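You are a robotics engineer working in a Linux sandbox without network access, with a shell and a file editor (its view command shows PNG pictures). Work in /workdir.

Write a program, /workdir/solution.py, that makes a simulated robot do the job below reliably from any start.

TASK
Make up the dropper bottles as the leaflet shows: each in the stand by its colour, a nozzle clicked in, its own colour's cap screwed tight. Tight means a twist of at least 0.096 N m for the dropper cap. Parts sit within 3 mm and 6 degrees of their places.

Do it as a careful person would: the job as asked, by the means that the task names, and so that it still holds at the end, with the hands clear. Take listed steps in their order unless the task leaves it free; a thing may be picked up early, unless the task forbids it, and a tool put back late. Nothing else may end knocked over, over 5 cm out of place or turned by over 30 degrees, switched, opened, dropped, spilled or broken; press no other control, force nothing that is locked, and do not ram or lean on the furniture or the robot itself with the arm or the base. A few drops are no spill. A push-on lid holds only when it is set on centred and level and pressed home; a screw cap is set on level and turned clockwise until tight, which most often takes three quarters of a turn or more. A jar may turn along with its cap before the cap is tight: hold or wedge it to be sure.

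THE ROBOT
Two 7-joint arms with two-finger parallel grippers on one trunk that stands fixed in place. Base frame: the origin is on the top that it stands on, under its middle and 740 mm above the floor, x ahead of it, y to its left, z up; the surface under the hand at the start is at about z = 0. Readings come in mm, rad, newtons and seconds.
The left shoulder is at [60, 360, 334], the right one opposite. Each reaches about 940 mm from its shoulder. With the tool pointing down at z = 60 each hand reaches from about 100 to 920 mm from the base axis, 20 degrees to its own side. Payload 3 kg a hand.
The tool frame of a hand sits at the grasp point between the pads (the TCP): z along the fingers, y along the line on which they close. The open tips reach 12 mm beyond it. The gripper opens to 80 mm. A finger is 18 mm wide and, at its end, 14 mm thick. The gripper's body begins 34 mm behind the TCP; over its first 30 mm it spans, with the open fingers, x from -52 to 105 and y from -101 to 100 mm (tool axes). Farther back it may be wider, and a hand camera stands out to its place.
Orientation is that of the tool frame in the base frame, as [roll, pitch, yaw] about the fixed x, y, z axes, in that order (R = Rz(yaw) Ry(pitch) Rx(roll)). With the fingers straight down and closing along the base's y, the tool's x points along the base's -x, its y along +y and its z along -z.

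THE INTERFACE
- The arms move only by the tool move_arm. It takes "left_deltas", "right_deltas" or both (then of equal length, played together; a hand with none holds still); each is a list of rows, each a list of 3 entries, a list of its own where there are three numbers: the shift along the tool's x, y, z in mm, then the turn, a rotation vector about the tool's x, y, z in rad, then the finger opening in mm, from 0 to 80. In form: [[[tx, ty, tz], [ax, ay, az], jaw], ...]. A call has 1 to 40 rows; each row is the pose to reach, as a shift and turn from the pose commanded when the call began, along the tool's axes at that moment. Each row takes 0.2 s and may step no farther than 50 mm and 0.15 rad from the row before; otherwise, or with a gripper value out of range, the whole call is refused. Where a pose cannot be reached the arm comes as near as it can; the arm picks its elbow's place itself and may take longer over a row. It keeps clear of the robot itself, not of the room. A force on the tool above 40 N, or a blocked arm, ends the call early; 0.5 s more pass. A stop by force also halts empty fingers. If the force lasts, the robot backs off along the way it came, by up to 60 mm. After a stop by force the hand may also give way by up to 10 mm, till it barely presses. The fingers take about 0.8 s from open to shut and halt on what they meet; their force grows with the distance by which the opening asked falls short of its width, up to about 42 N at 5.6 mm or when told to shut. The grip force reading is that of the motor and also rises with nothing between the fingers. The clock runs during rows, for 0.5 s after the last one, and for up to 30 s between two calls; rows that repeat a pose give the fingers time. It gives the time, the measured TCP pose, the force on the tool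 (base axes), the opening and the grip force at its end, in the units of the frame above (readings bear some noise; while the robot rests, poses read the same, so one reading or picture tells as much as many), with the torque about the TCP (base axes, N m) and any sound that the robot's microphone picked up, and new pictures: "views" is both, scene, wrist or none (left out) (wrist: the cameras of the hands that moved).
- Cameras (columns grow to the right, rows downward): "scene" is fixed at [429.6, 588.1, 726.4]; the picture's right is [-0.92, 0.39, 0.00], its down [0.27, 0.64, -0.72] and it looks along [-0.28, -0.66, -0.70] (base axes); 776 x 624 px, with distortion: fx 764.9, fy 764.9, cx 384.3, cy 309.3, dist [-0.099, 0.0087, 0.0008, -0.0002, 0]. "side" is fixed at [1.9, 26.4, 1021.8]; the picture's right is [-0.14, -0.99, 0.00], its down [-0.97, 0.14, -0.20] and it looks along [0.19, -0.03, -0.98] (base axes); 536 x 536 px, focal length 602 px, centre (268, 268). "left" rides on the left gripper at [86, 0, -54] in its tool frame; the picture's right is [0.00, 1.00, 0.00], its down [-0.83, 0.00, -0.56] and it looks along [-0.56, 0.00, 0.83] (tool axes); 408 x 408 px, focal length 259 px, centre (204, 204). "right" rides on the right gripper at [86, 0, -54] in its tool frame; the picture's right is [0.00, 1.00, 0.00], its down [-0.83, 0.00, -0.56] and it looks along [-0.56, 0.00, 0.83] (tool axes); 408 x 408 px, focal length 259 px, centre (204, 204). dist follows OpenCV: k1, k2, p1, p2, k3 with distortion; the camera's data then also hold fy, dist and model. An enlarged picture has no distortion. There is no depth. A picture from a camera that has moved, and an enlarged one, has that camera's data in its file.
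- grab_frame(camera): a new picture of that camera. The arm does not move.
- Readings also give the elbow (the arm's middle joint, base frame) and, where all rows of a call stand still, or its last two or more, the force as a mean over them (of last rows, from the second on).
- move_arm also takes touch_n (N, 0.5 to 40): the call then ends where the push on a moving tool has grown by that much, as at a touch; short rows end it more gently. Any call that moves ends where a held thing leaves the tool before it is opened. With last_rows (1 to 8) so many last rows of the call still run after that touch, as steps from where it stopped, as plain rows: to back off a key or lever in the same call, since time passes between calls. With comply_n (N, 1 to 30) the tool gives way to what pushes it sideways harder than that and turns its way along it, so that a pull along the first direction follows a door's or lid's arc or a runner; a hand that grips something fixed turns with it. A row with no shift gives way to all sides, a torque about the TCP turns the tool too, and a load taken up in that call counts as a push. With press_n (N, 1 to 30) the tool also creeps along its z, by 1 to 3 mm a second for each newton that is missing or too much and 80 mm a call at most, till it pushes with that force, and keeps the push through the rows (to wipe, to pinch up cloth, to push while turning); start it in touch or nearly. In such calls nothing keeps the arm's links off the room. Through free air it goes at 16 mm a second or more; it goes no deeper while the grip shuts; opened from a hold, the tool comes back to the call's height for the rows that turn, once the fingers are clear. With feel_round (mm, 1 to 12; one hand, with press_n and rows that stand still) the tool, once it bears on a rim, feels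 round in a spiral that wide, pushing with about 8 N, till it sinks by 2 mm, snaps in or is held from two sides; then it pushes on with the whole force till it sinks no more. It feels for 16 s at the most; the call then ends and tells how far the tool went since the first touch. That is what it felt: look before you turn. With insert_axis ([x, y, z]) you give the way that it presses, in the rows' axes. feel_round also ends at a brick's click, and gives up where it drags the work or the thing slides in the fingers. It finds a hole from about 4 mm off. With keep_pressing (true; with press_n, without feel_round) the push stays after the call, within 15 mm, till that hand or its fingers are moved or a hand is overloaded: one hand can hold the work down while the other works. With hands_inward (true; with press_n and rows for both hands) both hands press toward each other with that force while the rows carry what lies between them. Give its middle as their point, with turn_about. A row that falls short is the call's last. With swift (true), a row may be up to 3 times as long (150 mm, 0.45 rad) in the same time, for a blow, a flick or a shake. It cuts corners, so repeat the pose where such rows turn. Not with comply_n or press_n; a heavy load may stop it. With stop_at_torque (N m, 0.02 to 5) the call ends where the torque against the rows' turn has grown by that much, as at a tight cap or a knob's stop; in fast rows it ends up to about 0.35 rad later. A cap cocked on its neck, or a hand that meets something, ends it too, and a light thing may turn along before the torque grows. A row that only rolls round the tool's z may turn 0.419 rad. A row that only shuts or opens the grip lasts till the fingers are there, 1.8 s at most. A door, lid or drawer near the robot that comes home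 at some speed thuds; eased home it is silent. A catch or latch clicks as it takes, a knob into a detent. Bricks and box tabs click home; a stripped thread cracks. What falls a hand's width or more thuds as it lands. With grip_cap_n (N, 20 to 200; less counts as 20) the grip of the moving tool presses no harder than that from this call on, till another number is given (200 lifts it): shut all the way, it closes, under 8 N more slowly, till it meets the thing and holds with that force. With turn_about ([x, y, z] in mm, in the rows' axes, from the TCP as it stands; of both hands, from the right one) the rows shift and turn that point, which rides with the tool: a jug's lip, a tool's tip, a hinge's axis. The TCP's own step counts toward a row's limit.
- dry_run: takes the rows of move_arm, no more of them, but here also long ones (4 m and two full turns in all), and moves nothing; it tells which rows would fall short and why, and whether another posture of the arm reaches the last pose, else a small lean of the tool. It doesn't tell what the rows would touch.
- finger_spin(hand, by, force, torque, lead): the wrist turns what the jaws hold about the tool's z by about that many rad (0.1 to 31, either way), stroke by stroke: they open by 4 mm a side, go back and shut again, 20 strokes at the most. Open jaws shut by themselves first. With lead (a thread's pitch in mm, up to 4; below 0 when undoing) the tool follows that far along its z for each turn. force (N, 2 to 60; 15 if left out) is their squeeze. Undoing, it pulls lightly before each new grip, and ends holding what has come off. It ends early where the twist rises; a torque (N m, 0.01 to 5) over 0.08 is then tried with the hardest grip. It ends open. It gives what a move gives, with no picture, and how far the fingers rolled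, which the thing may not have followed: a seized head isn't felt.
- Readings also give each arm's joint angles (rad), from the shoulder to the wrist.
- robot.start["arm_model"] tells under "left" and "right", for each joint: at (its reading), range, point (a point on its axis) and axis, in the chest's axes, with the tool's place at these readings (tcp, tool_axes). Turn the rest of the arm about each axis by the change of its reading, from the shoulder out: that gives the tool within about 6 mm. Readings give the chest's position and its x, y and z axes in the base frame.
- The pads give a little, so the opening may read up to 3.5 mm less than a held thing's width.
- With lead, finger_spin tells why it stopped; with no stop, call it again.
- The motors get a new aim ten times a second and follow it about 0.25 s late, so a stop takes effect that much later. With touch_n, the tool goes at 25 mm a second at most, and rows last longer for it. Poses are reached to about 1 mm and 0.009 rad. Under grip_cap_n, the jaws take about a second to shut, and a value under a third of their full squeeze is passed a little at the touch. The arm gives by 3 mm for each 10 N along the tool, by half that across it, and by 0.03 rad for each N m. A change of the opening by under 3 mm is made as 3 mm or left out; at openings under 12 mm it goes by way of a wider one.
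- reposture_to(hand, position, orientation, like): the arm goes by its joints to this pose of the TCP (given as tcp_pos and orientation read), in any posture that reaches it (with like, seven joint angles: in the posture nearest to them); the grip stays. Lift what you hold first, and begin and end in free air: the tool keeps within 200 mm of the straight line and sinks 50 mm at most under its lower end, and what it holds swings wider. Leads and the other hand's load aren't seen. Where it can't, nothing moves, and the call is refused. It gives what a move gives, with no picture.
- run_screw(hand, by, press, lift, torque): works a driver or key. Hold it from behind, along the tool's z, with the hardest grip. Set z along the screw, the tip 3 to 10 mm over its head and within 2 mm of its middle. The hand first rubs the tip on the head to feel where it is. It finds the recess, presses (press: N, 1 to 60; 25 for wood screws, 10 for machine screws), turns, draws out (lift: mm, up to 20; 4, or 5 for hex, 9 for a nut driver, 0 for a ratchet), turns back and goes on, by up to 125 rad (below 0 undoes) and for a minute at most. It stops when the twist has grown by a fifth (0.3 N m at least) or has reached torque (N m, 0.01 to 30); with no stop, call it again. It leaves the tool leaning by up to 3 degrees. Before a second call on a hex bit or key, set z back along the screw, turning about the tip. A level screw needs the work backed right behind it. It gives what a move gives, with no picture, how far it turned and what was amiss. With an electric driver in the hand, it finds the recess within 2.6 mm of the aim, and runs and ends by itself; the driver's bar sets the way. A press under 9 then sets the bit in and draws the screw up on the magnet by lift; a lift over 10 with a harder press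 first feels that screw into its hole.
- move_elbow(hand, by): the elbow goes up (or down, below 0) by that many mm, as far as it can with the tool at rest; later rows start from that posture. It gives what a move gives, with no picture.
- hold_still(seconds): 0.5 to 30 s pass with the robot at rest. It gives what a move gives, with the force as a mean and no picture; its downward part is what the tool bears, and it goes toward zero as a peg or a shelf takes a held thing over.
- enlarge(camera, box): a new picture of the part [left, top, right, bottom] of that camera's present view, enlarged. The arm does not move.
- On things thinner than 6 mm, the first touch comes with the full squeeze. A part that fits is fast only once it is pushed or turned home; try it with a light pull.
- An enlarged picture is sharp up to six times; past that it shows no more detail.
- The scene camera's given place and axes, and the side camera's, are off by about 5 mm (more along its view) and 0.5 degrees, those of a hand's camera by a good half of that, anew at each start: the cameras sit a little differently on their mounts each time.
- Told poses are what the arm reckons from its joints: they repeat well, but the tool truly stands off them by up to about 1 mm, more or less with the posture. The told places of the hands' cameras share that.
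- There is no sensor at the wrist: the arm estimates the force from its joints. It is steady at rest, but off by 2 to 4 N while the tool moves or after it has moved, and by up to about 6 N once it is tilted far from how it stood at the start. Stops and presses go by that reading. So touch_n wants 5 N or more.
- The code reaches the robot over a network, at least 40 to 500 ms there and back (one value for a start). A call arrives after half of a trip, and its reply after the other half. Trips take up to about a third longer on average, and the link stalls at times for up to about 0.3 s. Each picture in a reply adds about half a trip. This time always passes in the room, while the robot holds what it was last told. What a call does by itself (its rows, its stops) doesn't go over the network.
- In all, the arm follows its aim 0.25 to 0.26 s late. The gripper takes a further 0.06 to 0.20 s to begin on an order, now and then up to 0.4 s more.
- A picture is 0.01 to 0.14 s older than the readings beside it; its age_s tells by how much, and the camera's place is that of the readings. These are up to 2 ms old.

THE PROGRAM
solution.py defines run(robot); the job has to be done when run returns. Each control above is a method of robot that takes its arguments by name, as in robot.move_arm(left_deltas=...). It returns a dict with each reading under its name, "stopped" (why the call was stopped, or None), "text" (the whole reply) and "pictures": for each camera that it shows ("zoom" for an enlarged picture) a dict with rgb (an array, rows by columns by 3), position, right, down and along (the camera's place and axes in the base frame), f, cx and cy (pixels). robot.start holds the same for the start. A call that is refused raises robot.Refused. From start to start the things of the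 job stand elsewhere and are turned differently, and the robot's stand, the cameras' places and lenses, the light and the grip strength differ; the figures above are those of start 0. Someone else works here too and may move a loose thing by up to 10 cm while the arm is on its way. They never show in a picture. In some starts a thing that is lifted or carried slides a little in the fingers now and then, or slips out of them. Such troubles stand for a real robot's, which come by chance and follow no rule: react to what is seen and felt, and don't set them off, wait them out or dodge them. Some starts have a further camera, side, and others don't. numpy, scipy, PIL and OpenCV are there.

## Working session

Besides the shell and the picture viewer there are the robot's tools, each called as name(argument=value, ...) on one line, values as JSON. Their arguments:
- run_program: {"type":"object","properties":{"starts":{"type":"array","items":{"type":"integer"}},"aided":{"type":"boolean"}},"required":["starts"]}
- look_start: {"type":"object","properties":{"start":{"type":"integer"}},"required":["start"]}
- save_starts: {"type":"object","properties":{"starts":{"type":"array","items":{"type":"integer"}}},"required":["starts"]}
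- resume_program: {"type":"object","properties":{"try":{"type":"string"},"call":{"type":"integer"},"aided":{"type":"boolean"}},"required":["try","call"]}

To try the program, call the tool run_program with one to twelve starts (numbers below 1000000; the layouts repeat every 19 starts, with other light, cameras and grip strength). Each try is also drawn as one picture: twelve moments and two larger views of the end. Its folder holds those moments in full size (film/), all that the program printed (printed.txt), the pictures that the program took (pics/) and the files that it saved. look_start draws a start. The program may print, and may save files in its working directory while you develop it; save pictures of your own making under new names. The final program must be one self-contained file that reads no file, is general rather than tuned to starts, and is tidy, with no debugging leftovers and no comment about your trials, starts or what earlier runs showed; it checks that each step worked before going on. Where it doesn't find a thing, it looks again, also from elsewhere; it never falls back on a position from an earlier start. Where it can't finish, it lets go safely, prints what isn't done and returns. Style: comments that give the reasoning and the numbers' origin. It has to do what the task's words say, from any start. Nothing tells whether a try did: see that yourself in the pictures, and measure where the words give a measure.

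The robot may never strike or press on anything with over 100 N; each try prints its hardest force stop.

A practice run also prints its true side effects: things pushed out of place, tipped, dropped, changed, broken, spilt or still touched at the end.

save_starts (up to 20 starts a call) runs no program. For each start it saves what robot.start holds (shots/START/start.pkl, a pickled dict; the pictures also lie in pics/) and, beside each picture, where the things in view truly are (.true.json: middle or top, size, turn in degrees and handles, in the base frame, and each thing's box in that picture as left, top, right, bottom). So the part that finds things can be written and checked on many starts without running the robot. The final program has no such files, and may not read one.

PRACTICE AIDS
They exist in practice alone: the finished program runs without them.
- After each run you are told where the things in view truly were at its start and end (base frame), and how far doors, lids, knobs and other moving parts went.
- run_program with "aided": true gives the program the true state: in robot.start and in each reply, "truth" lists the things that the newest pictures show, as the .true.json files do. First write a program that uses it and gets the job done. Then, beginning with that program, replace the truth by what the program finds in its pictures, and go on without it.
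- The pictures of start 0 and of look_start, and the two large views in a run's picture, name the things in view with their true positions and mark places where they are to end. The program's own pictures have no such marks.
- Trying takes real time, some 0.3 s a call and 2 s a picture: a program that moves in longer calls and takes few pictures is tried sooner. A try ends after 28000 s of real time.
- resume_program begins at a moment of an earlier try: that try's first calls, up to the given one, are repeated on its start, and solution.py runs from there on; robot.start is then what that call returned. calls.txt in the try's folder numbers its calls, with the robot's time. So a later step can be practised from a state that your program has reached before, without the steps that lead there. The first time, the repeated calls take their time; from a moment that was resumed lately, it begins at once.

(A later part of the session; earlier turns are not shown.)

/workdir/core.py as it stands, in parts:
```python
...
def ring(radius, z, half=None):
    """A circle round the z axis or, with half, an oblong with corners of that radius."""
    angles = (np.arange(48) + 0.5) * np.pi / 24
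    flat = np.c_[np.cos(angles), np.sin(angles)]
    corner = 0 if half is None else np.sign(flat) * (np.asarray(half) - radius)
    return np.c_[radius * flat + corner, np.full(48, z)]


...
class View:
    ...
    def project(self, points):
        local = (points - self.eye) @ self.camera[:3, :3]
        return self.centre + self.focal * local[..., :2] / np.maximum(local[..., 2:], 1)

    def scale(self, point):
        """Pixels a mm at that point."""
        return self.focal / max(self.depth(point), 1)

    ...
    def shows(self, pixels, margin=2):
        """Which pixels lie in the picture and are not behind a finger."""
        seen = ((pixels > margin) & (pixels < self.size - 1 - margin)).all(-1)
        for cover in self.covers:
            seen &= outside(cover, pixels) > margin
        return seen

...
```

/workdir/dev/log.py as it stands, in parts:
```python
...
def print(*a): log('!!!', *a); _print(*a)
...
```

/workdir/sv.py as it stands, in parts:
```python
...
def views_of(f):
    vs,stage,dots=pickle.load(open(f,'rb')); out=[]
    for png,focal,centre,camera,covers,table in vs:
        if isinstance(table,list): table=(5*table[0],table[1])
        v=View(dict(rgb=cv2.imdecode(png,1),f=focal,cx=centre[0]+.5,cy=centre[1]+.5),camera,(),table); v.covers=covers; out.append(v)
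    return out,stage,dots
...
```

View /workdir/runs/061_start73/film.png

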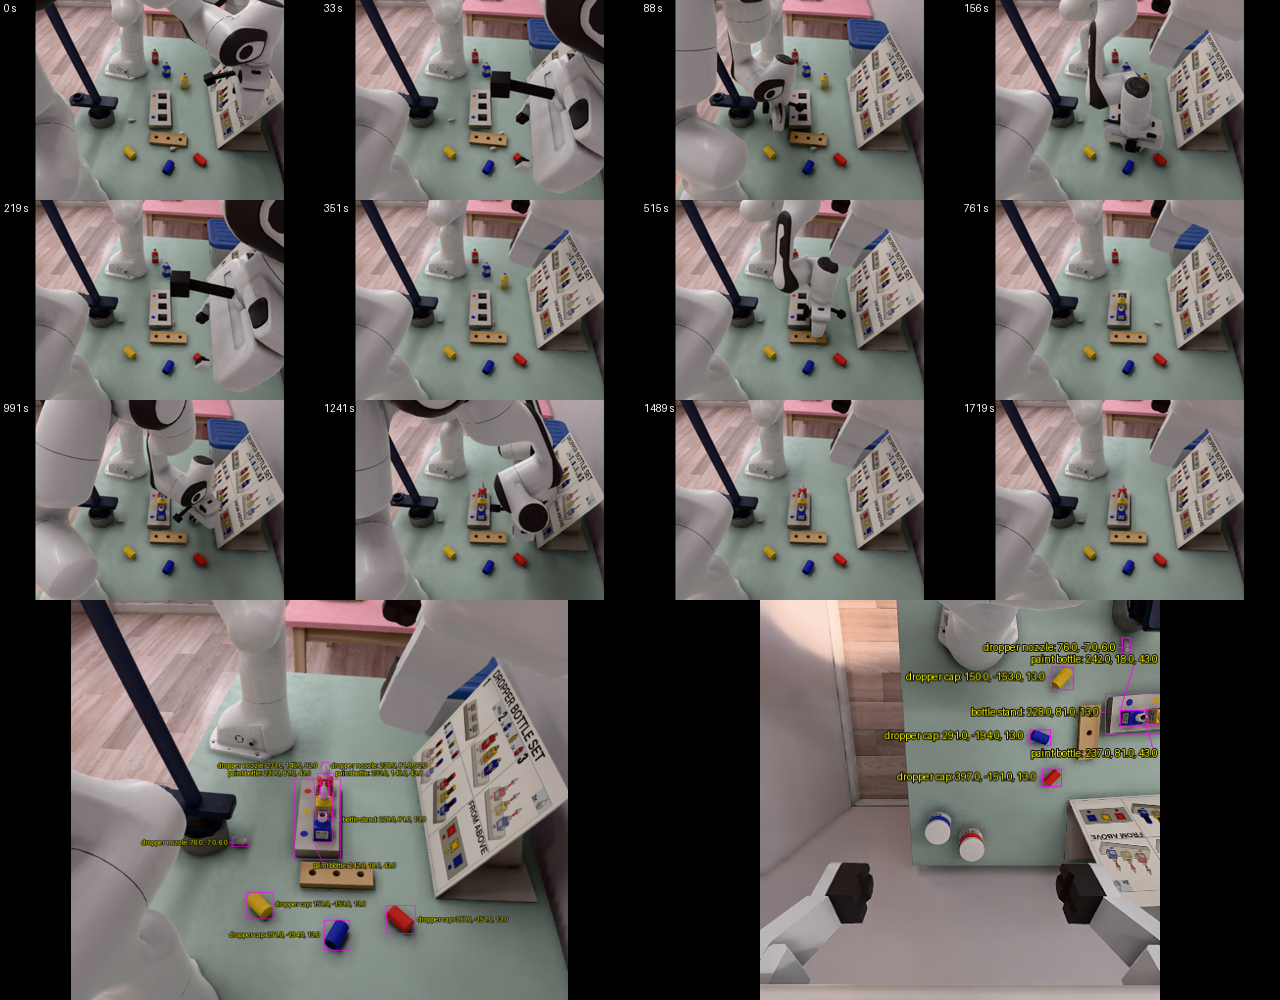

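```bash
cd /workdir && cat src/p2_shapes.py src/p4_arm.py
```

```text
# ---------------------------------------------------------------- the things of the job
# All sizes were measured by fitting outlines to enlarged pictures of the parts.

COLOURS = ('red', 'yellow', 'blue')
STEPS = ('bottle', 'nozzle', 'cap')     # the parts, in the leaflet's order

# Nozzle: origin in the flange's underside, z toward the tip.
PLUG_RADIUS, PLUG_LENGTH, FLANGE_RADIUS, FLANGE_HEIGHT, NOZZLE_RADIUS, NOZZLE_TIP = 5.85, 7., 8.35, 2., 6.05, 26.
NOZZLE_RISE = -0.27             # of its axis when it lies on flange and tip
# Cap: origin in the middle, z toward the closed end.
CAP_RADIUS, CAP_HALF = 13., 21.5
# Bottle: origin in the middle of its foot. Its wall is clear, so what shows is the paint within.
BOTTLE_HALF, PAINT_HALF, BOTTLE_HEIGHT, NECK_RADIUS = 17., 16.25, 77.9, 8.55
# Stand: origin under its middle, x along the row of pockets, y from the dots to the pockets.
STAND_HALF, STAND_HEIGHT, PITCH, DOT_Y, POCKET_Y, POCKET_FLOOR = (105., 43.), 26., 64., -28., 9., 3.9
# Nozzle holder: origin under its middle, x along its three holes.
HOLDER_HALF, HOLDER_HEIGHT = (67.5, 25.), 16.
# Leaflet: an A3 sheet that leans back; origin in the middle of its lower edge, x away from the robot.
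LEAFLET_HALF, LEAFLET_LENGTH, LEAFLET_LEAN = 210., 297., 0.52


class Shape:
    """A solid as convex pieces. Marks are convex too, but lie on it in plain view."""

    def __init__(self, pieces, marks=()):
        self.pieces, self.marks = list(pieces), list(marks)
        points = np.vstack(self.pieces + self.marks)
        self.middle = (points.min(0) + points.max(0)) / 2
        self.radius = np.linalg.norm(points - self.middle, axis=1).max()


NOZZLE = Shape([lathe((PLUG_RADIUS - 1, -PLUG_LENGTH), (PLUG_RADIUS, 1.2 - PLUG_LENGTH), (PLUG_RADIUS, 0)),
                lathe((FLANGE_RADIUS, 0), (FLANGE_RADIUS, FLANGE_HEIGHT)),
                lathe((NOZZLE_RADIUS, FLANGE_HEIGHT), (NOZZLE_RADIUS, 11), (2.45, 17)),
                lathe((2.45, 17), (1.35, NOZZLE_TIP))])
CAP = Shape([lathe((CAP_RADIUS - 0.5, -CAP_HALF), (CAP_RADIUS, 0.5 - CAP_HALF), (CAP_RADIUS, CAP_HALF - 1.6),
                   (CAP_RADIUS - 0.5, CAP_HALF - 0.5), (CAP_RADIUS - 1.6, CAP_HALF))])
NECK = Shape([lathe((8.8, 64.9), (8.8, 76))], [ring(6.9, BOTTLE_HEIGHT), ring(8, BOTTLE_HEIGHT)])     # thread and rim
BOTTLE = Shape([lathe((0.2, 0, PAINT_HALF - 3.3), (3.1, 3.3, PAINT_HALF), (3.1, 54.2, PAINT_HALF),
                      (0.7, 56.6, PAINT_HALF - 2.4)),
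                lathe((15.8, 56.6), (NECK_RADIUS, 65.5))], [lathe((NECK_RADIUS, 65.5), (NECK_RADIUS, BOTTLE_HEIGHT))])
STAND = Shape([lathe((1, 0, STAND_HALF), (1, STAND_HEIGHT, STAND_HALF))],
              [ring(7.5, STAND_HEIGHT) + (k * PITCH, DOT_Y, 0) for k in (-1, 0, 1)])
HOLDER = Shape([lathe((0.5, 0, HOLDER_HALF), (0.5, HOLDER_HEIGHT, HOLDER_HALF))])
LEAFLET = Shape([carry(turn(Y * LEAFLET_LEAN), corners([-4], (-LEAFLET_HALF, LEAFLET_HALF), (0, LEAFLET_LENGTH)))])
SHAPES = {'nozzle': NOZZLE, 'cap': CAP, 'bottle': BOTTLE, 'stand': STAND, 'holder': HOLDER, 'leaflet': LEAFLET}


def resting(kind, spot, level, azimuth, rise):
    """A part's pose with its middle over the spot, its axis along that heading and its lowest point on the level."""
    part = Thing(kind, turn(Z * azimuth) @ turn(Y * (np.pi / 2 - rise)))
    return shift(*spot[:2] - part.middle[:2], level - part.lowest) @ part.place


class Thing:
    """leans: it does not lie or stand in its plain way, so its height and slant have to be measured too."""

    def __init__(self, kind, place, colour=None, leans=False):
        self.kind, self.place, self.colour, self.leans, self.shape = kind, place, colour, leans, SHAPES[kind]

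    def __str__(self):
        return f'{self.colour} {self.kind}' if self.colour else self.kind

    def at(self, place):
        return Thing(self.kind, place, self.colour)

    def set_upright(self):
        return self.at(shift(*self.middle[:2]))

    def laid_flat(self):
        return self.at(resting(self.kind, self.middle, 0, self.azimuth, NOZZLE_RISE if self.kind == 'nozzle' else 0))

    @property
    def middle(self):
        return carry(self.place, self.shape.middle)

    @property
    def axis(self):
        return self.place[:3, 2]

    @property
    def azimuth(self):
        return np.arctan2(self.axis[1], self.axis[0])

    @property
    def points(self):
        return carry(self.place, np.vstack(self.shape.pieces))

    @property
    def lowest(self):
        wall = (BOTTLE_HALF - PAINT_HALF) * np.hypot(*self.axis[:2]) * (self.kind == 'bottle')
        return self.points[:, 2].min() - wall

    def blocks(self):
        place = self.place
        if self.kind == 'nozzle':
            return [post(place, NOZZLE_RADIUS, -PLUG_LENGTH, 14), post(place, FLANGE_RADIUS, 0, FLANGE_HEIGHT),
                    post(place, 3, 14, NOZZLE_TIP)]
        if self.kind == 'cap':
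            return [post(place, CAP_RADIUS, -CAP_HALF, CAP_HALF)]
        if self.kind == 'bottle':
            return [Block(place @ shift(z=29), (BOTTLE_HALF, BOTTLE_HALF, 29), 4), post(place, 9, 58, BOTTLE_HEIGHT)]
        if self.kind == 'leaflet':      # the sheet, a little steeper to be safe, and its foot behind it
            return [Block(place @ turn(Y * (LEAFLET_LEAN - 0.03)) @ shift(55, 0, 150), (60, LEAFLET_HALF + 2, 155)),
                    Block(place @ shift(95), (100, LEAFLET_HALF + 2, 3))]
        half, height = (STAND_HALF, STAND_HEIGHT) if self.kind == 'stand' else (HOLDER_HALF, HOLDER_HEIGHT)
        return [Block(place @ shift(z=height / 2), (*half, height / 2))]


def blocks_of(things):
    return [block for thing in things for block in thing.blocks()]
# ---------------------------------------------------------------- the arms

TIP = 12.                 # the fingertips reach this far beyond the TCP
FINGER_HALF = 9.          # half a finger's width
PALM = -34.               # where the gripper's body begins


def finger_points(openings):
    """For each opening, the fingers' surface in the tool frame: 14 mm thick at the tip, about 26 mm at the root."""
    finger = np.vstack([corners(np.linspace(-FINGER_HALF, FINGER_HALF, 4),
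                                np.linspace(0, np.interp(z, (PALM, -6, TIP), (26, 15.5, 14)), 3), [z])
                        for z in (TIP, 7, 1, -6, -14, -24)])
    finger = finger + np.reshape(openings, (-1, 1, 1)) / 2 * Y
    return np.concatenate([finger, finger * (1, -1, 1)], 1)


# The rest of the hand, by its least and greatest corners in the tool frame; together they have the told spans.
HAND_BOXES = np.array([((-32, -101, -100), (32, 101, PALM)),    # body
                       ((-52, -45, -72), (-32, 45, -39)),       # the block on its back
                       ((50, -22, -88), (106, 22, -44))])       # camera
HAND_POINTS = np.vstack([corners(*[np.linspace(low[k], high[k], int((high[k] - low[k]) / 16) + 2) for k in (0, 1)],
                                 (low[2], high[2])) for low, high in HAND_BOXES])
WRIST_BALLS = np.array([(0, 0, -135, 60), (0, 0, -175, 62), (0, 0, -225, 60)], float)    # x, y, z, radius
FOREARM_BALLS = ((0., 85), (0.25, 80), (0.5, 70), (0.75, 70), (1., 85))    # share of the way to the elbow, radius
BASES = [post(shift(60, y), 80, 0, 330) for y in (-360, 360)]              # the columns under the shoulders


class Chain:
    """An arm's kinematics, for many postures at once."""

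    def __init__(self, model, chest):
        self.zero = np.array(model['at'])
        self.low, self.high = np.array(model['range']).T
        self.points = carry(chest, model['point'])
        self.axes = np.array([unit(chest[:3, :3] @ axis) for axis in model['axis']])
        self.tool = chest @ aimed(model['tcp'], model['tool_axes'][2], model['tool_axes'][0])
        self.sense = np.sign(self.axes[6] @ self.tool[:3, 2])       # the two arms' last joints turn opposite ways

    def roll_left(self, joints):
        """How far the last joint lets the tool roll back, and on (clockwise, seen along the fingers)."""
        return (joints[..., 6] - self.low[6], self.high[6] - joints[..., 6])[::int(self.sense)]

    def forward(self, joints):
        """Tool poses, and a point and the direction of each joint's axis."""
        place = np.tile(np.eye(4), (len(joints), 1, 1))
        points, axes = [], []
        for point, axis, angles in zip(self.points, self.axes, (joints - self.zero).T):
            points.append(place[:, :3, :3] @ point + place[:, :3, 3])
            axes.append(place[:, :3, :3] @ axis)
            cross = np.cross(np.eye(3), axis)
            place[:, :3, :3] @= (np.eye(3) + np.sin(angles)[:, None, None] * cross
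                                 + (1 - np.cos(angles))[:, None, None] * (cross @ cross))
            place[:, :3, 3] = points[-1] - place[:, :3, :3] @ point
        return place @ self.tool, np.stack(points, 1), np.stack(axes, 1)

    def solve(self, goals, seeds=None):
        """Postures for the goals by damped least squares, and which of them truly get there.

        Without seeds the search starts elbow up and facing the goal, and the last joint is wrapped into its range.
        """
        goals = np.asarray(goals)
        if seeds is None:
            wrist = goals[:, :2, 3] - 200 * goals[:, :2, 2] - self.points[0, :2]
            joints = np.tile([0, 0, 0, 2.2, 0, 1., 0], (len(goals), 1))
            joints[:, 0] = np.arctan2(wrist[:, 1], wrist[:, 0]) * np.sign(self.axes[0, 2])
        else:
            joints = np.broadcast_to(seeds, (len(goals), 7)).copy()
        low, high = self.low + 0.06, self.high - 0.06
        middle = (low + high) / 2
        for count in range(36 if seeds is None else 16):
            tools, points, axes = self.forward(joints)
            errors = np.c_[(goals[:, :3, 3] - tools[:, :3, 3]) / 300,
                           rotation_of(goals[:, :3, :3] @ tools[:, :3, :3].transpose(0, 2, 1))]
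            slopes = np.concatenate([np.cross(axes, tools[:, None, :3, 3] - points) / 300, axes], 2)
            loose = seeds is None and count < 12
            # The spare freedom keeps the elbow up and the joints off their stops.
            drift = 0.3 * (np.clip(joints, low + 0.3, high - 0.3) - joints)
            drift[:, 2] -= 0.15 * joints[:, 2]
            drift[:, 6] *= not loose
            wanted = errors - np.einsum('nji,nj->ni', slopes, drift)
            gram = slopes.transpose(0, 2, 1) @ slopes + 1e-4 * np.eye(6)
            step = drift + (slopes @ np.linalg.solve(gram, wanted[..., None]))[..., 0]
            joints = joints + step / np.maximum(np.abs(step).max(1, keepdims=True) / 0.5, 1)
            if loose:
                joints[:, 6] = (joints[:, 6] - middle[6] + np.pi) % (2 * np.pi) + middle[6] - np.pi
            joints[:, :7 - loose] = np.clip(joints, low, high)[:, :7 - loose]
        return joints, np.linalg.norm(errors, axis=1) < 0.006

    def balls(self, joints):
        """Centres and radii of the balls that wrap wrist and forearm."""
        tools, points, _ = self.forward(joints)
        wrist = WRIST_BALLS[:, :3] @ tools[:, :3, :3].transpose(0, 2, 1) + tools[:, None, :3, 3]
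        shares, radii = np.array(FOREARM_BALLS).T
        forearm = points[:, 5, None] + shares[:, None] * (points[:, 3] - points[:, 5])[:, None]
        return np.concatenate([wrist, forearm], 1), np.r_[WRIST_BALLS[:, 3], radii]


def clearance(points, blocks, radii=0., enough=40.):
    """For each set of points, the least distance to the blocks (enough at most)."""
    room = np.full(len(points), enough)
    middles = (points.min(1) + points.max(1)) / 2
    extents = np.linalg.norm(points.max(1) - middles, axis=1) + np.max(radii)
    for block in blocks:
        near = block.distance(middles) < extents + room
        if near.any():
            room[near] = np.minimum(room[near], (block.distance(points[near]) - radii).min(1))
    return room


def placed(tools, points):
    tools = np.asarray(tools)
    return points @ tools[:, :3, :3].transpose(0, 2, 1) + tools[:, None, :3, 3]


def finger_blocks(tool, opening):
    """Each finger as its end, and its thicker root."""
    return [Block(tool @ shift(0, side * (opening / 2 + half), z), (FINGER_HALF, half, length))
            for side in (-1, 1) for half, z, length in ((7.5, 3, 9), (13, -20, 14))]


def hand_blocks(tool, opening):
    return finger_blocks(tool, opening) + [Block(tool @ shift(*(low + high) / 2), (high - low) / 2)
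                                           for low, high in HAND_BOXES] + [post(tool, 50, -270, -100)]


def pointing_down(x, y, z, tilt):
    """A tool pose with the fingers closing along y and tilted toward the robot, so that the camera looks down."""
    return shift(x, y, z) @ turn(Y * (np.pi + tilt))


class Arm:
    """One arm with its gripper and camera. Both arms share the dict of the latest readings."""

    def __init__(self, robot, name, readings):
        self.robot, self.name, self.readings = robot, name, readings
        self.side = 1 if name == 'left' else -1
        axes = readings['chest axes']
        self.chain = Chain(readings['arm_model'][name], aimed(readings['chest position'], axes[2], axes[0]))
        self.base = BASES[self.side > 0]
        self.home = self.chain.solve([pointing_down(320, self.side * 400, 610, 0.3)])[0][0]     # the other passes under
        self.mount, self.table = MOUNT, None    # the camera's seat, and the table's colour in its pictures
        self.jaw = 80.                          # the opening asked
        self.load = None                        # the part that it holds, and the tool's pose in that part's frame
        self.exit = None                        # while it is among things: the pose to which it can go straight back
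        self.trail = []                         # the legs that it has gone since it left home
        self.still = False
        self.sounds = ''

    @property
    def tool(self):
        place = shift(*self.readings[self.name + '_tcp_pos'])
        place[:3, :3] = Rotation.from_euler('xyz', self.readings[self.name + '_orientation']).as_matrix()
        return place

    @property
    def joints(self):
        return np.array(self.readings[self.name + '_joint angles'])

    @property
    def opening(self):
        return self.readings[self.name + '_grip_width']

    @property
    def force(self):
        return np.array(self.readings[self.name + '_contact_force'])

    @property
    def held(self):
        part, hold = self.load
        return part.at(self.tool @ inverse(hold))

    def blocks(self, joints):
        """The whole arm in that posture, for the other arm to miss."""
        tools, points, axes = self.chain.forward(joints[None])
        shoulder, elbow, wrist = points[0, [1, 3, 5]]
        links = [post(aimed(start, end - start), 70, -60, np.linalg.norm(end - start) + 60)
                 for start, end in ((shoulder, elbow), (elbow, wrist))]
        links.append(post(aimed(shoulder, axes[0, 1]), 62, -130, 130))
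        return [self.base] + links + hand_blocks(tools[0], self.opening)

    def call(self, control, **arguments):
        width = self.opening
        try:
            reply = getattr(self.robot, control)(**arguments)
        except self.robot.Refused as refusal:
            raise Changed(f'the {self.name} arm refuses: {refusal}') from None
        self.readings.update(reply)
        self.still = control == 'hold_still'
        self.sounds += ''.join(line for line in reply['text'].split('\n') if line.startswith('heard'))
        if self.load and (self.opening < 3 or 'left the tool' in (reply['stopped'] or '')):
            # A part falls faster than the fingers close. They catch it again only if it has landed, so it is let go.
            part, self.load = self.load[0], None
            self.grip(width + 10)
            self.exit = self.tool @ shift(z=-50)
            raise Trouble(f'the {part} slipped out of the {self.name} hand')
        return reply

    def rest(self):
        if not self.still:
            self.call('hold_still', seconds=0.5)

    def step(self, steps, **options):
        """One row for each step from the pose last commanded, which under a force is not the pose reached."""
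        rows = [[step[:3, 3].tolist(), rotation_of(step).tolist(), float(self.jaw)] for step in steps]
        return self.call('move_arm', **{self.name + '_deltas': rows}, **options)

    def play(self, poses, **options):
        return self.step(inverse(self.tool) @ np.asarray(poses), **options)

    def line(self, goal, stride):
        """Poses from here to the goal, stride mm a row and turns in proportion (a row may be 50 mm, 0.15 rad)."""
        distance, angle = apart(self.tool, goal)
        count = int(max(distance / stride, angle / min(0.13, stride / 150))) + 1
        return [between(self.tool, goal, (k + 1) / count) for k in range(count)]

    def follow(self, poses, **options):
        """Go through the poses. Trouble if the arm is stopped or falls short."""
        for start in range(0, len(poses), 20):
            reply = self.play(poses[start:start + 20], **options)
            if reply['stopped']:
                raise Stopped(f'the {self.name} arm was stopped: {reply["stopped"]}')
        distance, angle = apart(self.tool, poses[-1])
        if distance > 12 or angle > 0.08:
            raise Changed(f'the {self.name} arm fell short by {distance:.0f} mm and {angle:.2f} rad')

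    def move(self, goal, stride=30., **options):
        self.follow(self.line(goal, stride), **options)

    def settle(self, goal, **options):
        """Go to the goal and take out what the joints' friction leaves, by halves since they move in jerks."""
        self.move(goal, 20, **options)
        for _ in range(4):
            self.rest()
            distance, angle = apart(self.tool, goal)
            if distance < 0.55 and angle < 0.008:
                return
            self.move(between(self.tool, goal, 0.5 if distance < 2 else 1))
        distance, angle = apart(self.tool, goal)
        if distance > 1.5 or angle > 0.03:
            raise Trouble(f'the {self.name} arm cannot get to its place')

    def roll(self, angle):
        """Roll about the tool's z, for which a row may turn 0.419 rad."""
        count = int(abs(angle) / 0.35) + 1
        if self.step([turn(Z * angle * (k + 1) / count) for k in range(count)])['stopped']:
            raise Stopped(f'the {self.name} hand was stopped as it rolled')

    def withdraw(self):
        if self.exit is not None:
            goal, self.exit = self.exit, None
            self.move(goal, 15)

    def grip(self, opening, force=200):
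        self.jaw = opening
        self.step([shift()], grip_cap_n=force)
        self.rest()

    def repose(self, joints):
        """Go by the joints to the last of these postures; in halves, if the robot will not do it in one.

        Near the other arm it may refuse even a short way. Then rows do it, in which it moves its elbow aside.
        """
        tools = self.chain.forward(joints)[0]
        try:
            reply = self.call('reposture_to', hand=self.name, like=joints[-1].tolist(),
                              position=tools[-1, :3, 3].tolist(),
                              orientation=Rotation.from_matrix(tools[-1, :3, :3]).as_euler('xyz').tolist())
        except Changed:
            if len(joints) < 12:
                self.follow(self.line(tools[0], 30) + list(tools[1:]))
            else:
                for half in np.array_split(joints, 2):
                    self.repose(half)
            return
        if reply['stopped']:
            raise Stopped(f'the {self.name} arm was stopped: {reply["stopped"]}')

    def fingers(self):
        """The two fingers as convex pieces in the base frame, a little enlarged."""
        inner = self.opening / 2
        pieces = [np.r_[corners((-9.3, 9.3), (inner - 1, inner + 14.5), (-6, 10.5)),
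                        corners((-7, 7), (inner - 1, inner + 14), [11.7])],
                  np.r_[corners((-9.3, 9.3), (inner + 7, inner + 15.5), [-5]),
                        corners((-11, 11), (inner + 1, inner + 27), [PALM])]]
        return [carry(self.tool, piece * (1, side, 1)) for piece in pieces for side in (-1, 1)]

    def picture(self, point=None, radius=None):
        """The whole picture or an enlarged one round that point (68 px of it at least: six times)."""
        self.rest()
        if point is None:
            return self.robot.grab_frame(camera=self.name)['pictures'][self.name]
        whole = self.readings['whole'][self.name]
        local = carry(inverse(self.tool @ self.mount), point)
        size, scale = np.array(whole['rgb'].shape[1::-1]), whole['f'] / max(local[2], 1)
        half = int(np.clip(radius * scale, 34, size.min() // 2))
        u, v = np.clip(np.round([whole['cx'], whole['cy']] + local[:2] * scale), half, size - half).astype(int).tolist()
        return self.robot.enlarge(camera=self.name, box=[u - half, v - half, u + half, v + half])['pictures']['zoom']

    def look(self, point=None, radius=None):
        picture = self.picture(point, radius)
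        return View(picture, self.tool @ self.mount, self.fingers(), self.table)

    def panorama(self):
        """The whole picture three times enlarged, from nine parts that are matched to it in exposure."""
        whole = self.picture()
        height, width = (size // 3 for size in whole['rgb'].shape[:2])
        tiles = []
        for v, u in itertools.product((0, height, 2 * height), (0, width, 2 * width)):
            tile = self.robot.enlarge(camera=self.name, box=[u, v, u + width, v + height])['pictures']['zoom']
            wanted, got = (cv2.resize(image, (12, 12), interpolation=cv2.INTER_AREA) + 1.
                           for image in (whole['rgb'][v:v + height, u:u + width], tile['rgb']))
            gain = np.median(wanted / got, (0, 1))
            tiles.append(dict(tile, rgb=np.clip(tile['rgb'] * gain + 0.5, 0, 255).astype(np.uint8)))
        rgb = np.vstack([np.hstack([tile['rgb'] for tile in tiles[k:k + 3]]) for k in (0, 3, 6)])
        view = View(dict(tiles[0], rgb=rgb), self.tool @ self.mount, self.fingers(), self.table)
        if self.table is None:      # most of the strip in front of the robot is bare table
            pixels = view.project(corners(np.arange(150, 400, 10), np.arange(-450, 451, 10), [0]))
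            view.table = self.table = np.median(sample(view.channels, pixels[view.shows(pixels)]), 0)[1:]
        return view

    def calibrate(self):
        """Find the camera's seat from the fingers, nearly shut and wide open."""
        shots = []
        for opening, spots, radius in ((16, [0], 26), (80, [-47, 47], 15)):
            self.grip(opening)
            shots += [(self.picture(carry(self.tool, (8, y, 2)), radius), self.opening) for y in spots]
        self.mount = calibrate(shots)
```

```bash
cd /workdir && cat src/p5_find.py; cat /tmp/d8.py; cat sv.py
```

```text
# ---------------------------------------------------------------- finding things on the table

CELL = 3.       # side of a cell in the plan of the table
MATCH = 0.55    # the least score of a part: true ones reach 0.6 to 0.95, chance likenesses seldom 0.5
PLAN = np.stack(np.meshgrid(np.arange(0, 760, CELL), np.arange(-660, 661, CELL), [0.], indexing='ij'), -1)[:, :, 0]


def plans(views, colour, height):
    """Each view's likeness map laid on the plan at that height; masked where the view does not show it."""
    layers = []
    for view in views:
        pixels = view.project(PLAN + (0, 0, height))
        layers.append(np.ma.array(sample(cv2.blur(view.likeness(colour), (5, 5)), pixels), mask=~view.shows(pixels)))
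    return np.ma.stack(layers)


def oblong(plan, half, angles):
    """Where an oblong with these half sides stands out most from a rim round it: the contrast, and its pose."""
    reach = int(np.hypot(*half) / CELL) + 8
    cells = CELL * corners(*[np.arange(-reach, reach + 1)] * 2, [0]).reshape(2 * reach + 1, -1, 3)
    best = -1, None
    for angle in angles:
        distance = Block(turn(Z * angle), (*half, 1000)).distance(cells)
        inner, rim = (distance < -2) & (distance > -16), (distance > 3) & (distance < 15)
        scores = cv2.filter2D(plan.astype(np.float32), -1, inner / inner.sum() - rim / rim.sum())
        if scores.max() > best[0]:
            best = scores.max(), shift(*PLAN.reshape(-1, 3)[scores.argmax()]) @ turn(Z * angle)
    return best


def covered(blocks, margin):
    """The cells of the plan that lie under these blocks or within the margin of them."""
    cells = np.zeros(PLAN.shape[:2], bool)
    for block in blocks:
        cells |= block.distance(PLAN + (0, 0, block.place[2, 3])) < margin
    return cells


def peaks(plan, free, count):
    """The plan's clearest spots of a part's size among the free cells. Stripes of 57 mm or more are none."""
    plan = cv2.GaussianBlur(plan.astype(np.float32), (0, 0), 4 / CELL)
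    plan = plan - np.maximum(*(cv2.morphologyEx(plan, cv2.MORPH_OPEN, np.ones(line)) for line in ((1, 25), (25, 1))))
    tops = (plan == cv2.dilate(plan, np.ones((9, 9)))) & (plan > 0.12) & free
    return PLAN[tops][np.argsort(-plan[tops])[:count]]


class Clutter:
    """Whatever else is not bare table, as columns as high as the storage box (159 mm); used like a block."""
    HEIGHT = 165.

    def __init__(self, views, known, edge):
        """known: the cells of things that are accounted for. edge: the x beyond which only the wall counts.

        Patches under 57 mm wide are left out: they are parts.
        """
        lid = plans(views, 'blue', self.HEIGHT - 15).min(0)
        unseen = np.ma.getmaskarray(lid) & (PLAN[..., 0] > 400)
        cells = ((plans(views, 'any', 0).min(0).filled(1) > 0.4) & ~known | unseen).astype(np.uint8)
        cells = cv2.morphologyEx(cells, cv2.MORPH_OPEN, cv2.getStructuringElement(cv2.MORPH_ELLIPSE, (19, 19)))
        # The table shows through the box's walls, so the box counts by the outline of its lid, glare and all.
        lid, box = cv2.dilate((lid.filled(0) > 0.2).astype(np.uint8), np.ones((5, 5))), np.zeros_like(cells)
        for patch in cv2.findContours(lid, cv2.RETR_EXTERNAL, cv2.CHAIN_APPROX_SIMPLE)[0]:
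            if cv2.contourArea(cv2.convexHull(patch)) > (80 / CELL) ** 2:
                cv2.fillConvexPoly(box, cv2.convexHull(patch), 1)
        cells[PLAN[..., 0] > edge] = 0
        self.rest, outside, inside = (CELL * cv2.distanceTransform(gaps, cv2.DIST_L2, 5).clip(0, 1000)
                                      for gaps in (1 - cells, 1 - box, box))
        self.box = outside - inside

    def distance(self, points):
        """The box's walls draw in under its lid, which begins 136 mm up: by 30 mm at the foot, of which 25 count."""
        cells = np.round((points[..., :2] - PLAN[0, 0, :2]) / CELL).astype(int).clip(0, np.array(PLAN.shape[:2]) - 1)
        cells, height = (cells[..., 0], cells[..., 1]), points[..., 2]
        aside = np.minimum(self.rest[cells], self.box[cells] + np.interp(height, (0, 130), (25, 0)))
        return np.hypot(np.maximum(aside, 0), np.maximum(height - self.HEIGHT, 0))


def find_leaflet(views):
    """The leaflet, from the strip of table that it hides. It faces the robot; the blue lid is no part of it."""
    plan = (plans(views, 'any', 0) - plans(views, 'blue', 0)).min(0).filled(0) * (np.abs(PLAN[..., 1]) < 540)
    contrast, place = oblong(plan, (100, LEAFLET_HALF), np.radians(np.arange(-24, 25, 1.5)))
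    if contrast < 0.3:
        raise Trouble('the leaflet is not to be seen')
    place, _ = fit(views, LEAFLET, place @ shift(-100), reach=12)
    return Thing('leaflet', fit(views, LEAFLET, place, reach=4)[0])


def tints(views, points):
    """For each colour, how much of it the views show at these points."""
    shown = [(view, view.project(points)[view.shows(view.project(points))]) for view in views]
    return np.array([np.concatenate([[0]] + [sample(view.likeness(colour), pixels) for view, pixels in shown
                                             if len(pixels)]).mean() for colour in COLOURS])


def find_stand(views, free, known=None):
    """The stand, and the colours of its dots along its x. Its oblong fits two ways round; the dots tell which."""
    plan = (plans(views, 'any', STAND_HEIGHT) - plans(views, 'wood', STAND_HEIGHT)).min(0).filled(0) * free
    contrast, place = oblong(plan, STAND_HALF, np.radians(np.arange(0, 180, 3)))
    ways = []
    for way in (place, place @ turn(Z * np.pi)):
        way, _ = fit(views, STAND, way, reach=6)
        dots = np.array([tints(views, carry(way, ring(4, STAND_HEIGHT) + (k * PITCH, DOT_Y, 0))) for k in (-1, 0, 1)])
        ways += [(dots[range(3), [COLOURS.index(colour) for colour in order]].min(), order, way)
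                 for order in ([known] if known else itertools.permutations(COLOURS))]
    tint, order, place = max(ways, key=first)
    if contrast < 0.4 or tint < 0.15:
        raise Trouble('the stand with its three dots is not to be seen')
    return Thing('stand', fit(views, STAND, place)[0]), order


def find_holder(views, free):
    contrast, place = oblong(plans(views, 'wood', HOLDER_HEIGHT).mean(0).filled(0) * free, HOLDER_HALF,
                             np.radians(np.arange(0, 180, 4)))
    return Thing('holder', fit(views, HOLDER, place, reach=5)[0]) if contrast > 0.4 else None


def attitudes(kind, spot, things, fallen):
    """The ways in which a part may rest near a spot: lists of poses, each with whether it leans.

    Small parts may lean on the stand or the holder; one that has fallen may lean on anything.
    """
    around, up = np.arange(24) * np.pi / 12, np.pi / 2
    gaps = [(thing.blocks()[0].distance(np.r_[spot[:2], 8]), thing) for thing in things if thing.kind not in STEPS]
    levels = [round(2 * thing.middle[2]) for gap, thing in gaps if gap < 0] + [0] * all(gap > -12 for gap, _ in gaps)
    ways = []
    for level in levels:
        turns = {'bottle': ((around[:6], up), (around, 0)), 'cap': ((around[:12], 0), ([0], up)),
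                 'nozzle': ((around, NOZZLE_RISE), ([0], up))}[kind]
        ways += [([resting(kind, spot, level, azimuth, rise) for azimuth in azimuths], False)
                 for azimuths, rise in turns]
    if kind == 'nozzle' and HOLDER_HEIGHT in levels:
        ways[1] = [resting(kind, spot, HOLDER_HEIGHT - PLUG_LENGTH, 0, up)], False      # its plug in a hole
    if kind == 'bottle' and STAND_HEIGHT in levels:
        ways.append(([resting(kind, spot, POCKET_FLOOR, azimuth, up) for azimuth in around[:6]], False))
    if fallen or any(-12 < gap < SHAPES[kind].radius for gap, _ in gaps):
        rises = (-0.5, -0.2, 0.2, 0.5, 1.1) if kind == 'bottle' else (-0.7, 0.2, 0.6)
        ways += [([resting(kind, spot, level, azimuth, rise) for azimuth in around], True)
                 for rise in rises for level in (levels if fallen else [0])]
    return ways


def spread_of(thing):
    """How far a resting part may be off its guessed pose: x, y, z and the turns about them."""
    if thing.leans:
        return 30, 30, 5, 0.4, 0.4, 1
    return 30, 30, 0.3, 0.005, 0.005, float(thing.kind == 'bottle' or abs(thing.axis[2]) < 0.9)


def matches(view, thing, places, radius):
    """A part's best matches in the view, by area. A bottle's labels and neck are white, as may be what is behind."""
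    maps = [view.likeness(thing.colour or ('bright' if thing.middle[2] > STAND_HEIGHT else 'white'))]
    if thing.kind == 'bottle':
        maps.append(np.maximum(maps[0], view.likeness('white')))
    return max((sweep(view, likeness, thing.shape, places, radius) for likeness in maps), key=lambda found: found[0][0])


def seen_in(views, thing, blocks):
    """The views that show most of a part, those that look most steeply on it first."""
    points = thing.points[::13]
    good = [view for view in views if (view.shows(view.project(points)) & ~view.hidden(points, blocks)).mean() > 0.7]
    return sorted(good, key=lambda view: -unit(view.eye - thing.middle)[2])


def score(views, thing, blocks):
    """From 0 to 1, the mean of how well a part's area and its outline match the views."""
    area = np.mean([matches(view, thing, [thing.place], 0)[0][0] for view in views])
    return (area + support(views, thing.shape, thing.place, blocks)) / 2


def refit(views, thing, blocks):
    """A resting part fitted anew. One that was taken to lean, but has the slant of one that lies, is laid flat.

    One view tells height poorly, and there is nothing lower than the holder, 16 mm, on which it could lie.
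    """
    place, _ = fit(views, thing.shape, thing.place, spread_of(thing), 4, blocks)
    thing = Thing(thing.kind, place, thing.colour, thing.leans)
    flat = thing.laid_flat()
    if thing.leans and angle_between(flat.axis, thing.axis) < 0.12 and abs(flat.middle[2] - thing.middle[2]) < 12:
        return refit(views, flat, blocks)
    return thing


def identify(views, kind, colour, spot, things, radius=14, fallen=False):
    """The best score of such a part near the spot, and the part. Leaning is rare, so it has to match better."""
    blocks = blocks_of(things)
    best = 0, None
    for places, leans in attitudes(kind, spot, things, fallen):
        if leans and best[0] > 0.8:
            break
        guess = Thing(kind, places[0], colour, leans)
        shown = seen_in(views, guess, blocks if not leans else ())[:3]
        for match, place in matches(shown[0], guess, places, radius)[:2] if shown else ():
            if match > 0.3:
                thing = refit(shown, Thing(kind, place, colour, leans), blocks)
                upright = thing.axis[2] > 0.99      # only so can it be within another thing: in a hole or a pocket
                if upright or clearance(thing.points[None], blocks)[0] > -3:
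                    best = max(best, (score(shown, thing, blocks) - 0.04 * thing.leans, thing), key=first)
    return best


def right_way_round(views, cap):
    """A cap's pose with its z toward the closed end: inside its rim the open end is darker by a fifth or more."""
    votes = 0
    for view, end in itertools.product(views, (-1, 1)):
        rim, bore = (view.project(carry(cap.place, ring(radius, end * CAP_HALF))) for radius in (11, 4))
        facing = end * cap.axis @ unit(view.eye - cap.middle - end * CAP_HALF * cap.axis)
        if facing > 0.15 and view.shows(rim).all():
            rim, bore = (np.log(np.median(sample(view.rgb, pixels).max(1)) + 8.) for pixels in (rim, bore))
            votes -= end * facing ** 2 * np.clip(rim - bore - 0.2, -0.2, 0.2)
    return cap.place @ turn(Y * np.pi) if votes < 0 else cap.place


def find_parts(views, free, things, wanted, level=0, fallen=False):
    """The loose parts on a level: for each (kind, colour) in wanted the best match that overlaps no other part."""
    found, known = [], [thing for thing in things if thing.kind in STEPS]
    solid = plans(views, 'any', level + 14).min(0).filled(0)
    for colour in COLOURS:
        for spot in peaks(solid * plans(views, colour, level + 14).mean(0).filled(0), free, 4):
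            found += [identify(views, kind, colour, spot, things, fallen=fallen) for kind in ('bottle', 'cap')
                      if (kind, colour) in wanted]
    if ('nozzle', None) in wanted:
        layers = [plans(views, 'bright' if level else 'white', level + height) for height in (8, 22)]
        white = np.max([layer.mean(0).filled(0) for layer in layers], 0)
        free = free & ~covered(blocks_of(known + [thing for match, thing in found if match > MATCH]), 4)
        found += [identify(views, 'nozzle', None, spot, things, fallen=fallen) for spot in peaks(white, free, 12)]
    parts, wanted = [], list(wanted)
    for match, thing in sorted(found, key=first, reverse=True):
        if (match > MATCH and (thing.kind, thing.colour) in wanted
                and all(block.distance(thing.middle) > 3 for block in blocks_of(known + parts))):
            wanted.remove((thing.kind, thing.colour))
            if thing.kind == 'cap':
                thing.place = right_way_round(views, thing)
            parts.append(thing)
    return parts


# Height of each part's origin over the table when it is in place. A tight cap's rim is 12.8 mm under the mouth.
MOUTH = POCKET_FLOOR + BOTTLE_HEIGHT
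SEAT_HEIGHT = {'bottle': POCKET_FLOOR, 'nozzle': MOUTH, 'cap': MOUTH - 12.8 + CAP_HALF}
# The robot's mast, which leans back; the bracket that juts out under it; the feet of the mast and of both arms.
MAST, BRACKET = post(shift(z=100) @ turn(-0.15 * Y), 24, 0, 1000), Block(shift(-20, 0, 86), (96, 31, 19))
FEET = [post(shift(), 54, 0, 75)] + [Block(shift(20, y), (85, 98, 25), 30) for y in (360, -360)]


class Table:
    """What is where, and how many of the steps each colour has had."""

    def __init__(self):
        self.leaflet = self.clutter = self.stand = self.holder = self.dots = self.free = None
        self.parts, self.bumps = [], []
        self.stage = dict.fromkeys(COLOURS, 0)

    @property
    def fixtures(self):
        return [thing for thing in (self.stand, self.holder) if thing]

    def seat(self, kind, colour):
        return self.stand.place @ shift((self.dots.index(colour) - 1) * PITCH, POCKET_Y, SEAT_HEIGHT[kind])

    def things(self, *but):
        """All things on the table, but for these and for those in the pockets of these colours."""
        fitted = [Thing(kind, self.seat(kind, colour), colour) for colour in COLOURS if colour not in but
                  for kind in STEPS[:self.stage[colour]]]
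        return [thing for thing in self.fixtures + fitted + self.parts if thing not in but]

    def blocks(self, *but):
        """All that a hand must miss, with the wall.

        The leaflet stands 205 mm or more from the table's far edge, and the wall 25 mm behind that; 5 mm are spare.
        Until the leaflet is found, the wall counts from as near as it can be.
        """
        seen = [self.clutter] + blocks_of([self.leaflet] + self.things(*but)) if self.leaflet else []
        wall = self.leaflet.place[0, 3] + 225 if self.leaflet else 620
        return [MAST, BRACKET] + FEET + self.bumps + seen + [Block(shift(wall + 500), (500, 2000, 2000))]

    def filled(self, kind):
        """The table as it will be when all parts of that kind are in place, without the loose parts."""
        table = copy.copy(self)
        table.parts, table.stage = [], {colour: max(done, STEPS.index(kind) + 1) for colour, done in self.stage.items()}
        return table

    def takers(self, part):
        """The colours that still need this part."""
        return [colour for colour in COLOURS if part.colour in (colour, None) and part.kind in self.due(colour)]

    def due(self, colour):
        """The steps that this colour has not had yet."""
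        return STEPS[self.stage[colour]:]

    def wanted(self):
        return [(kind, None if kind == 'nozzle' else colour) for colour in COLOURS for kind in self.due(colour)]

    def missing(self):
        """The parts that are still needed, but have not been found."""
        return list(Counter(self.wanted()) - Counter((part.kind, part.colour) for part in self.parts))

    def read(self, views):
        """Take everything anew from views of the whole table."""
        leaflet = find_leaflet(views)
        behind = covered([Block(leaflet.place @ shift(200), (200, LEAFLET_HALF, 1))], 8)
        robot = covered(FEET + BASES, 4)
        free = ~behind & ~robot & (PLAN[..., 0] < leaflet.place[0, 3] + 200)
        self.stand, self.dots = find_stand(views, free, self.dots)
        self.holder = find_holder(views, free)
        known = behind | robot | covered([BRACKET], 4) | covered(blocks_of(self.fixtures), 8)
        self.leaflet, self.clutter = leaflet, Clutter(views, known, leaflet.place[0, 3] + 180)
        self.free = free & (self.clutter.distance(PLAN) > 9) & ~covered(self.stand.blocks(), 2)
        before, self.parts = self.parts, []
        self.parts = find_parts(views, self.free, self.things(), self.wanted())
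        for k, part in enumerate(self.parts):   # what has not moved keeps its pose, which may come from a closer look
            for old in before:
                along = part.axis @ old.axis
                if (str(old) == str(part) and np.linalg.norm(old.middle - part.middle) < 2.5
                        and (abs(along) if part.kind == 'cap' else along) > 0.99):
                    self.parts[k] = old

    def search(self, views):
        """Look for missing parts where they may have fallen: on the stand, or leaning on other things."""
        for level, free in ((STAND_HEIGHT, covered(self.stand.blocks(), 2)), (0, self.free)):
            self.parts += find_parts(views, free, self.things(), self.missing(), level, True)
from t_mock import *
import core
bad=[(n,k,pl) for n,k,pl,ok in pickle.load(open(f'/tmp/moved{sys.argv[1]}.pkl','rb')) if not ok]
cases=[(n,pickle.load(open(f'v/world{n}.pkl','rb')),Thing(k,pl,'red' if k!='nozzle' else None)) for n,k,pl in bad]
if sys.argv[1]=='3':
    T=pickle.load(open('/tmp/w75.pkl','rb')); cases.append((37,T,[p for p in T.parts if p.kind=='nozzle'][0]))
g0=core.grasps
def rake(part,uses):
    return [Grasp(use,hold@shift(y=s*(36-width/2)),width,80,cost+6) for use,hold,width,cost in moving_grasps(part) for s in (-1,1)]
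for n,T,q in cases:
    J=Job(Fake(n)); bare=copy.copy(T); bare.parts=[]; J.table=bare; row=[]
    for a in J.arms: setq(a,a.home)
    t0=time.time()
    for name,f in (("now",g0),("rake",rake)):
        core.grasps=f; w=J.ways(q,ANY,bare); row.append(f'{name}:{round(w[0].cost,1) if w else "-"}/{len(w)}')
        if w: break
    near=min([(b.distance(q.points).min(),nm) for nm,bs in (('base',BASES),('mast',[MAST,BRACKET]+FEET),('clutter',[T.clutter]),('leaf',T.leaflet.blocks()),('fix',blocks_of(T.fixtures)),('wall',T.blocks()[-1:])) for b in bs])
    if len(row)>1: print(n,q,q.middle[:2].round(),near[1],round(near[0]),*row,f'{time.time()-t0:.0f}s',flush=True)
import pickle,glob,numpy as np,cv2,time
from core import *
from layouts import truth
np.set_printoptions(precision=2,suppress=True,linewidth=170)
def load(s):
    f=sorted(glob.glob(f'/workdir/runs/*_start{s}/survey.pkl'))[-1]
    vs=[View(p,c,cov) for _,p,c,cov in pickle.load(open(f,'rb'))]
    for v in vs:
        px=v.project(corners(np.arange(150,400,10),np.arange(-450,451,10),[0])); px=px[v.shows(px)]
        v.table=np.median(sample(v.channels,px),0)[1:]
    return vs
def tr(s,name): return [t for t in truth(s) if name in t['name']]
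def views_of(f):
    vs,stage,dots=pickle.load(open(f,'rb')); out=[]
    for png,focal,centre,camera,covers,table in vs:
        if isinstance(table,list): table=(5*table[0],table[1])
        v=View(dict(rgb=cv2.imdecode(png,1),f=focal,cx=centre[0]+.5,cy=centre[1]+.5),camera,(),table); v.covers=covers; out.append(v)
    return out,stage,dots
def crops(vs,p,r,f=lambda v:v.rgb[...,::-1],size=200):
    ims=[]
    for v in vs:
        c=v.project(np.array(p,float)); h=r*v.scale(np.array(p,float)); M=np.array([[size/2/h,0,0],[0,size/2/h,0]]); M[:,2]=size/2-c*size/2/h
        im=f(v)
        if im.ndim==2: im=cv2.merge([(np.clip(im,0,1)*255).astype(np.uint8)]*3)
        ims.append(cv2.warpAffine(np.ascontiguousarray(im),M,(size,size)))
    return np.hstack(ims)

def unslim(s):
    png,focal,centre,camera,covers,table=s
    if isinstance(table,list): table=(5*table[0],table[1])
    v=View(dict(rgb=cv2.imdecode(png,1),f=focal,cx=centre[0]+.5,cy=centre[1]+.5),camera,(),table); v.covers=covers; return v
```

```bash
cd /workdir && grep -n "table (" runs/061_start73/log.txt | cut -c1-700 | head -4; cat > /tmp/e1.py <<'EOF'
from sv import *
vs,stage,dots=views_of('runs/061_start73/survey17.pkl')
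print(len(vs))
ims=[]
for v in vs:
    p=np.array([30,0,55.]); c=v.project(p); h=110*v.scale(p); size=520
    if not v.shows(c[None])[0]: continue
    M=np.array([[size/2/h,0,0],[0,size/2/h,0]]); M[:,2]=size/2-c*size/2/h
    im=cv2.warpAffine(np.ascontiguousarray(v.rgb[...,::-1]),M,(size,size),flags=cv2.INTER_CUBIC)
    im=np.clip((im/255.)**0.6*255,0,255).astype(np.uint8)
    def line(P,col):
        q=v.project(np.array(P,float))@M[:,:2].T+M[:,2]
        cv2.polylines(im,[q.round().astype(np.int32)],True,col,1)
    for z in (0,75): line(ring(54,z),(0,0,255))
    for z in (67,105): line([(76,-31,z),(76,31,z),(-116,31,z),(-116,-31,z)],(0,255,255))
    print(v.eye); ims.append(im)
while len(ims)%3: ims.append(ims[0]*0)
cv2.imwrite('v/mast.png',np.vstack([np.hstack(ims[k:k+3]) for k in range(0,len(ims),3)]))
EOF
PYTHONPATH=. python /tmp/e1.py
```

```text
21:   table ('red', 'yellow', 'blue') [231.57  80.81] ['nozzle [127.   6.   7.] ', 'red cap [ 398. -151.   12.] ', 'blue cap [ 292. -193.   13.] ', 'nozzle [321. -42.   6.] ', 'nozzle [ 305. -109.    6.] ', 'blue bottle [233. 331.  39.] ', 'red bottle [159. 449.  39.] ', 'yellow cap [ 151. -153.   12.] ', 'yellow bottle [326. 251.  38.] '] missing []
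56:   table ('red', 'yellow', 'blue') [231.67  80.57] ['blue cap [ 292. -193.   13.] ', 'red cap [ 398. -151.   12.] ', 'nozzle [ 305. -109.    6.] ', 'nozzle [321. -42.   6.] ', 'blue bottle [233. 331.  39.] ', 'red bottle [159. 449.  39.] ', 'yellow cap [ 151. -153.   12.] ', 'nozzle [77. -7.  6.] ', 'yellow bottle [326. 251.  38.] '] missing []
110:   table ('red', 'yellow', 'blue') [231.63  80.84] ['nozzle [ 340. -357.    6.] ', 'blue cap [ 292. -193.   13.] ', 'red cap [ 398. -151.   12.] ', 'nozzle [77. -7.  6.] ', 'yellow cap [ 151. -153.   12.] ', 'blue bottle [233. 331.  39.] ', 'red bottle [159. 449.  39.] ', 'yellow bottle [326. 251.  38.] '] missing [('nozzle', None)]
121:   table ('red', 'yellow', 'blue') [231.24  80.75] ['nozzle [ 340. -357.    6.] ', 'red cap [ 398. -151.   12.] ', 'blue cap [ 292. -193.   13.] ', 'yellow cap [ 151. -153.   12.] ', 'nozzle [77. -7.  6.] ', 'blue bottle [233. 331.  39.] ', 'red bottle [159. 449.  39.] ', 'yellow bottle [326. 251.  38.] ', 'nozzle [289.   3.   6.] '] missing []Traceback (most recent call last):
  File "/tmp/e1.py", line 1, in <module>
    from sv import *
  File "/workdir/sv.py", line 1, in <module>
    import pickle,glob,numpy as np,cv2,time
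ModuleNotFoundError: No module named 'cv2'
```

```bash
cd /workdir && PYTHONPATH=.:$PYTHONPATH python /tmp/e1.py
```

```text
4Traceback (most recent call last):
  File "/tmp/e1.py", line 18, in <module>
    cv2.imwrite('v/mast.png',np.vstack([np.hstack(ims[k:k+3]) for k in range(0,len(ims),3)]))
                             ~~~~~~~~~^^^^^^^^^^^^^^^^^^^^^^^^^^^^^^^^^^^^^^^^^^^^^^^^^^^^^^
    return _nx.concatenate(arrs, 0, dtype=dtype, casting=casting)
           ~~~~~~~~~~~~~~~^^^^^^^^^^^^^^^^^^^^^^^^^^^^^^^^^^^^^^^
ValueError: need at least one array to concatenate
```

```bash
cd /workdir && sed -i 's/if not v.shows(c\[None\])\[0\]: continue/print(c, v.rgb.shape)/' /tmp/e1.py && PYTHONPATH=.:$PYTHONPATH python /tmp/e1.py; ls runs/061_start73/film; ls shots | head -30; cat start0/pics/000_side.json
```

```text
4
[-59.94  57.98] (1224, 1224, 3)
[304.99 359.62 486.84]
[443.53 -84.27] (1224, 1224, 3)
[294.19  79.84 480.7 ]
[1267.     76.32] (1224, 1224, 3)
[ 307.57 -361.83  496.23]
[783.39 -64.52] (1224, 1224, 3)
[295.96 -81.88 490.6 ]
00_0s.png
01_33s.png
02_88s.png
03_156s.png
04_219s.png
05_351s.png
06_515s.png
07_761s.png
08_991s.png
09_1241s.png
10_1489s.png
11_1719s.png
0
1
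10
11
12
13
14
15
16
17
18
2
3
4
48
5
6
7
8
9
{"position": [1.9, 26.4, 1021.8], "right": [-0.143, -0.9897, 0.0], "down": [-0.9705, 0.1403, -0.196], "along": [0.1939, -0.028, -0.9806], "f": 601.8, "cx": 268.0, "cy": 268.0, "age_s": 0.048}
```

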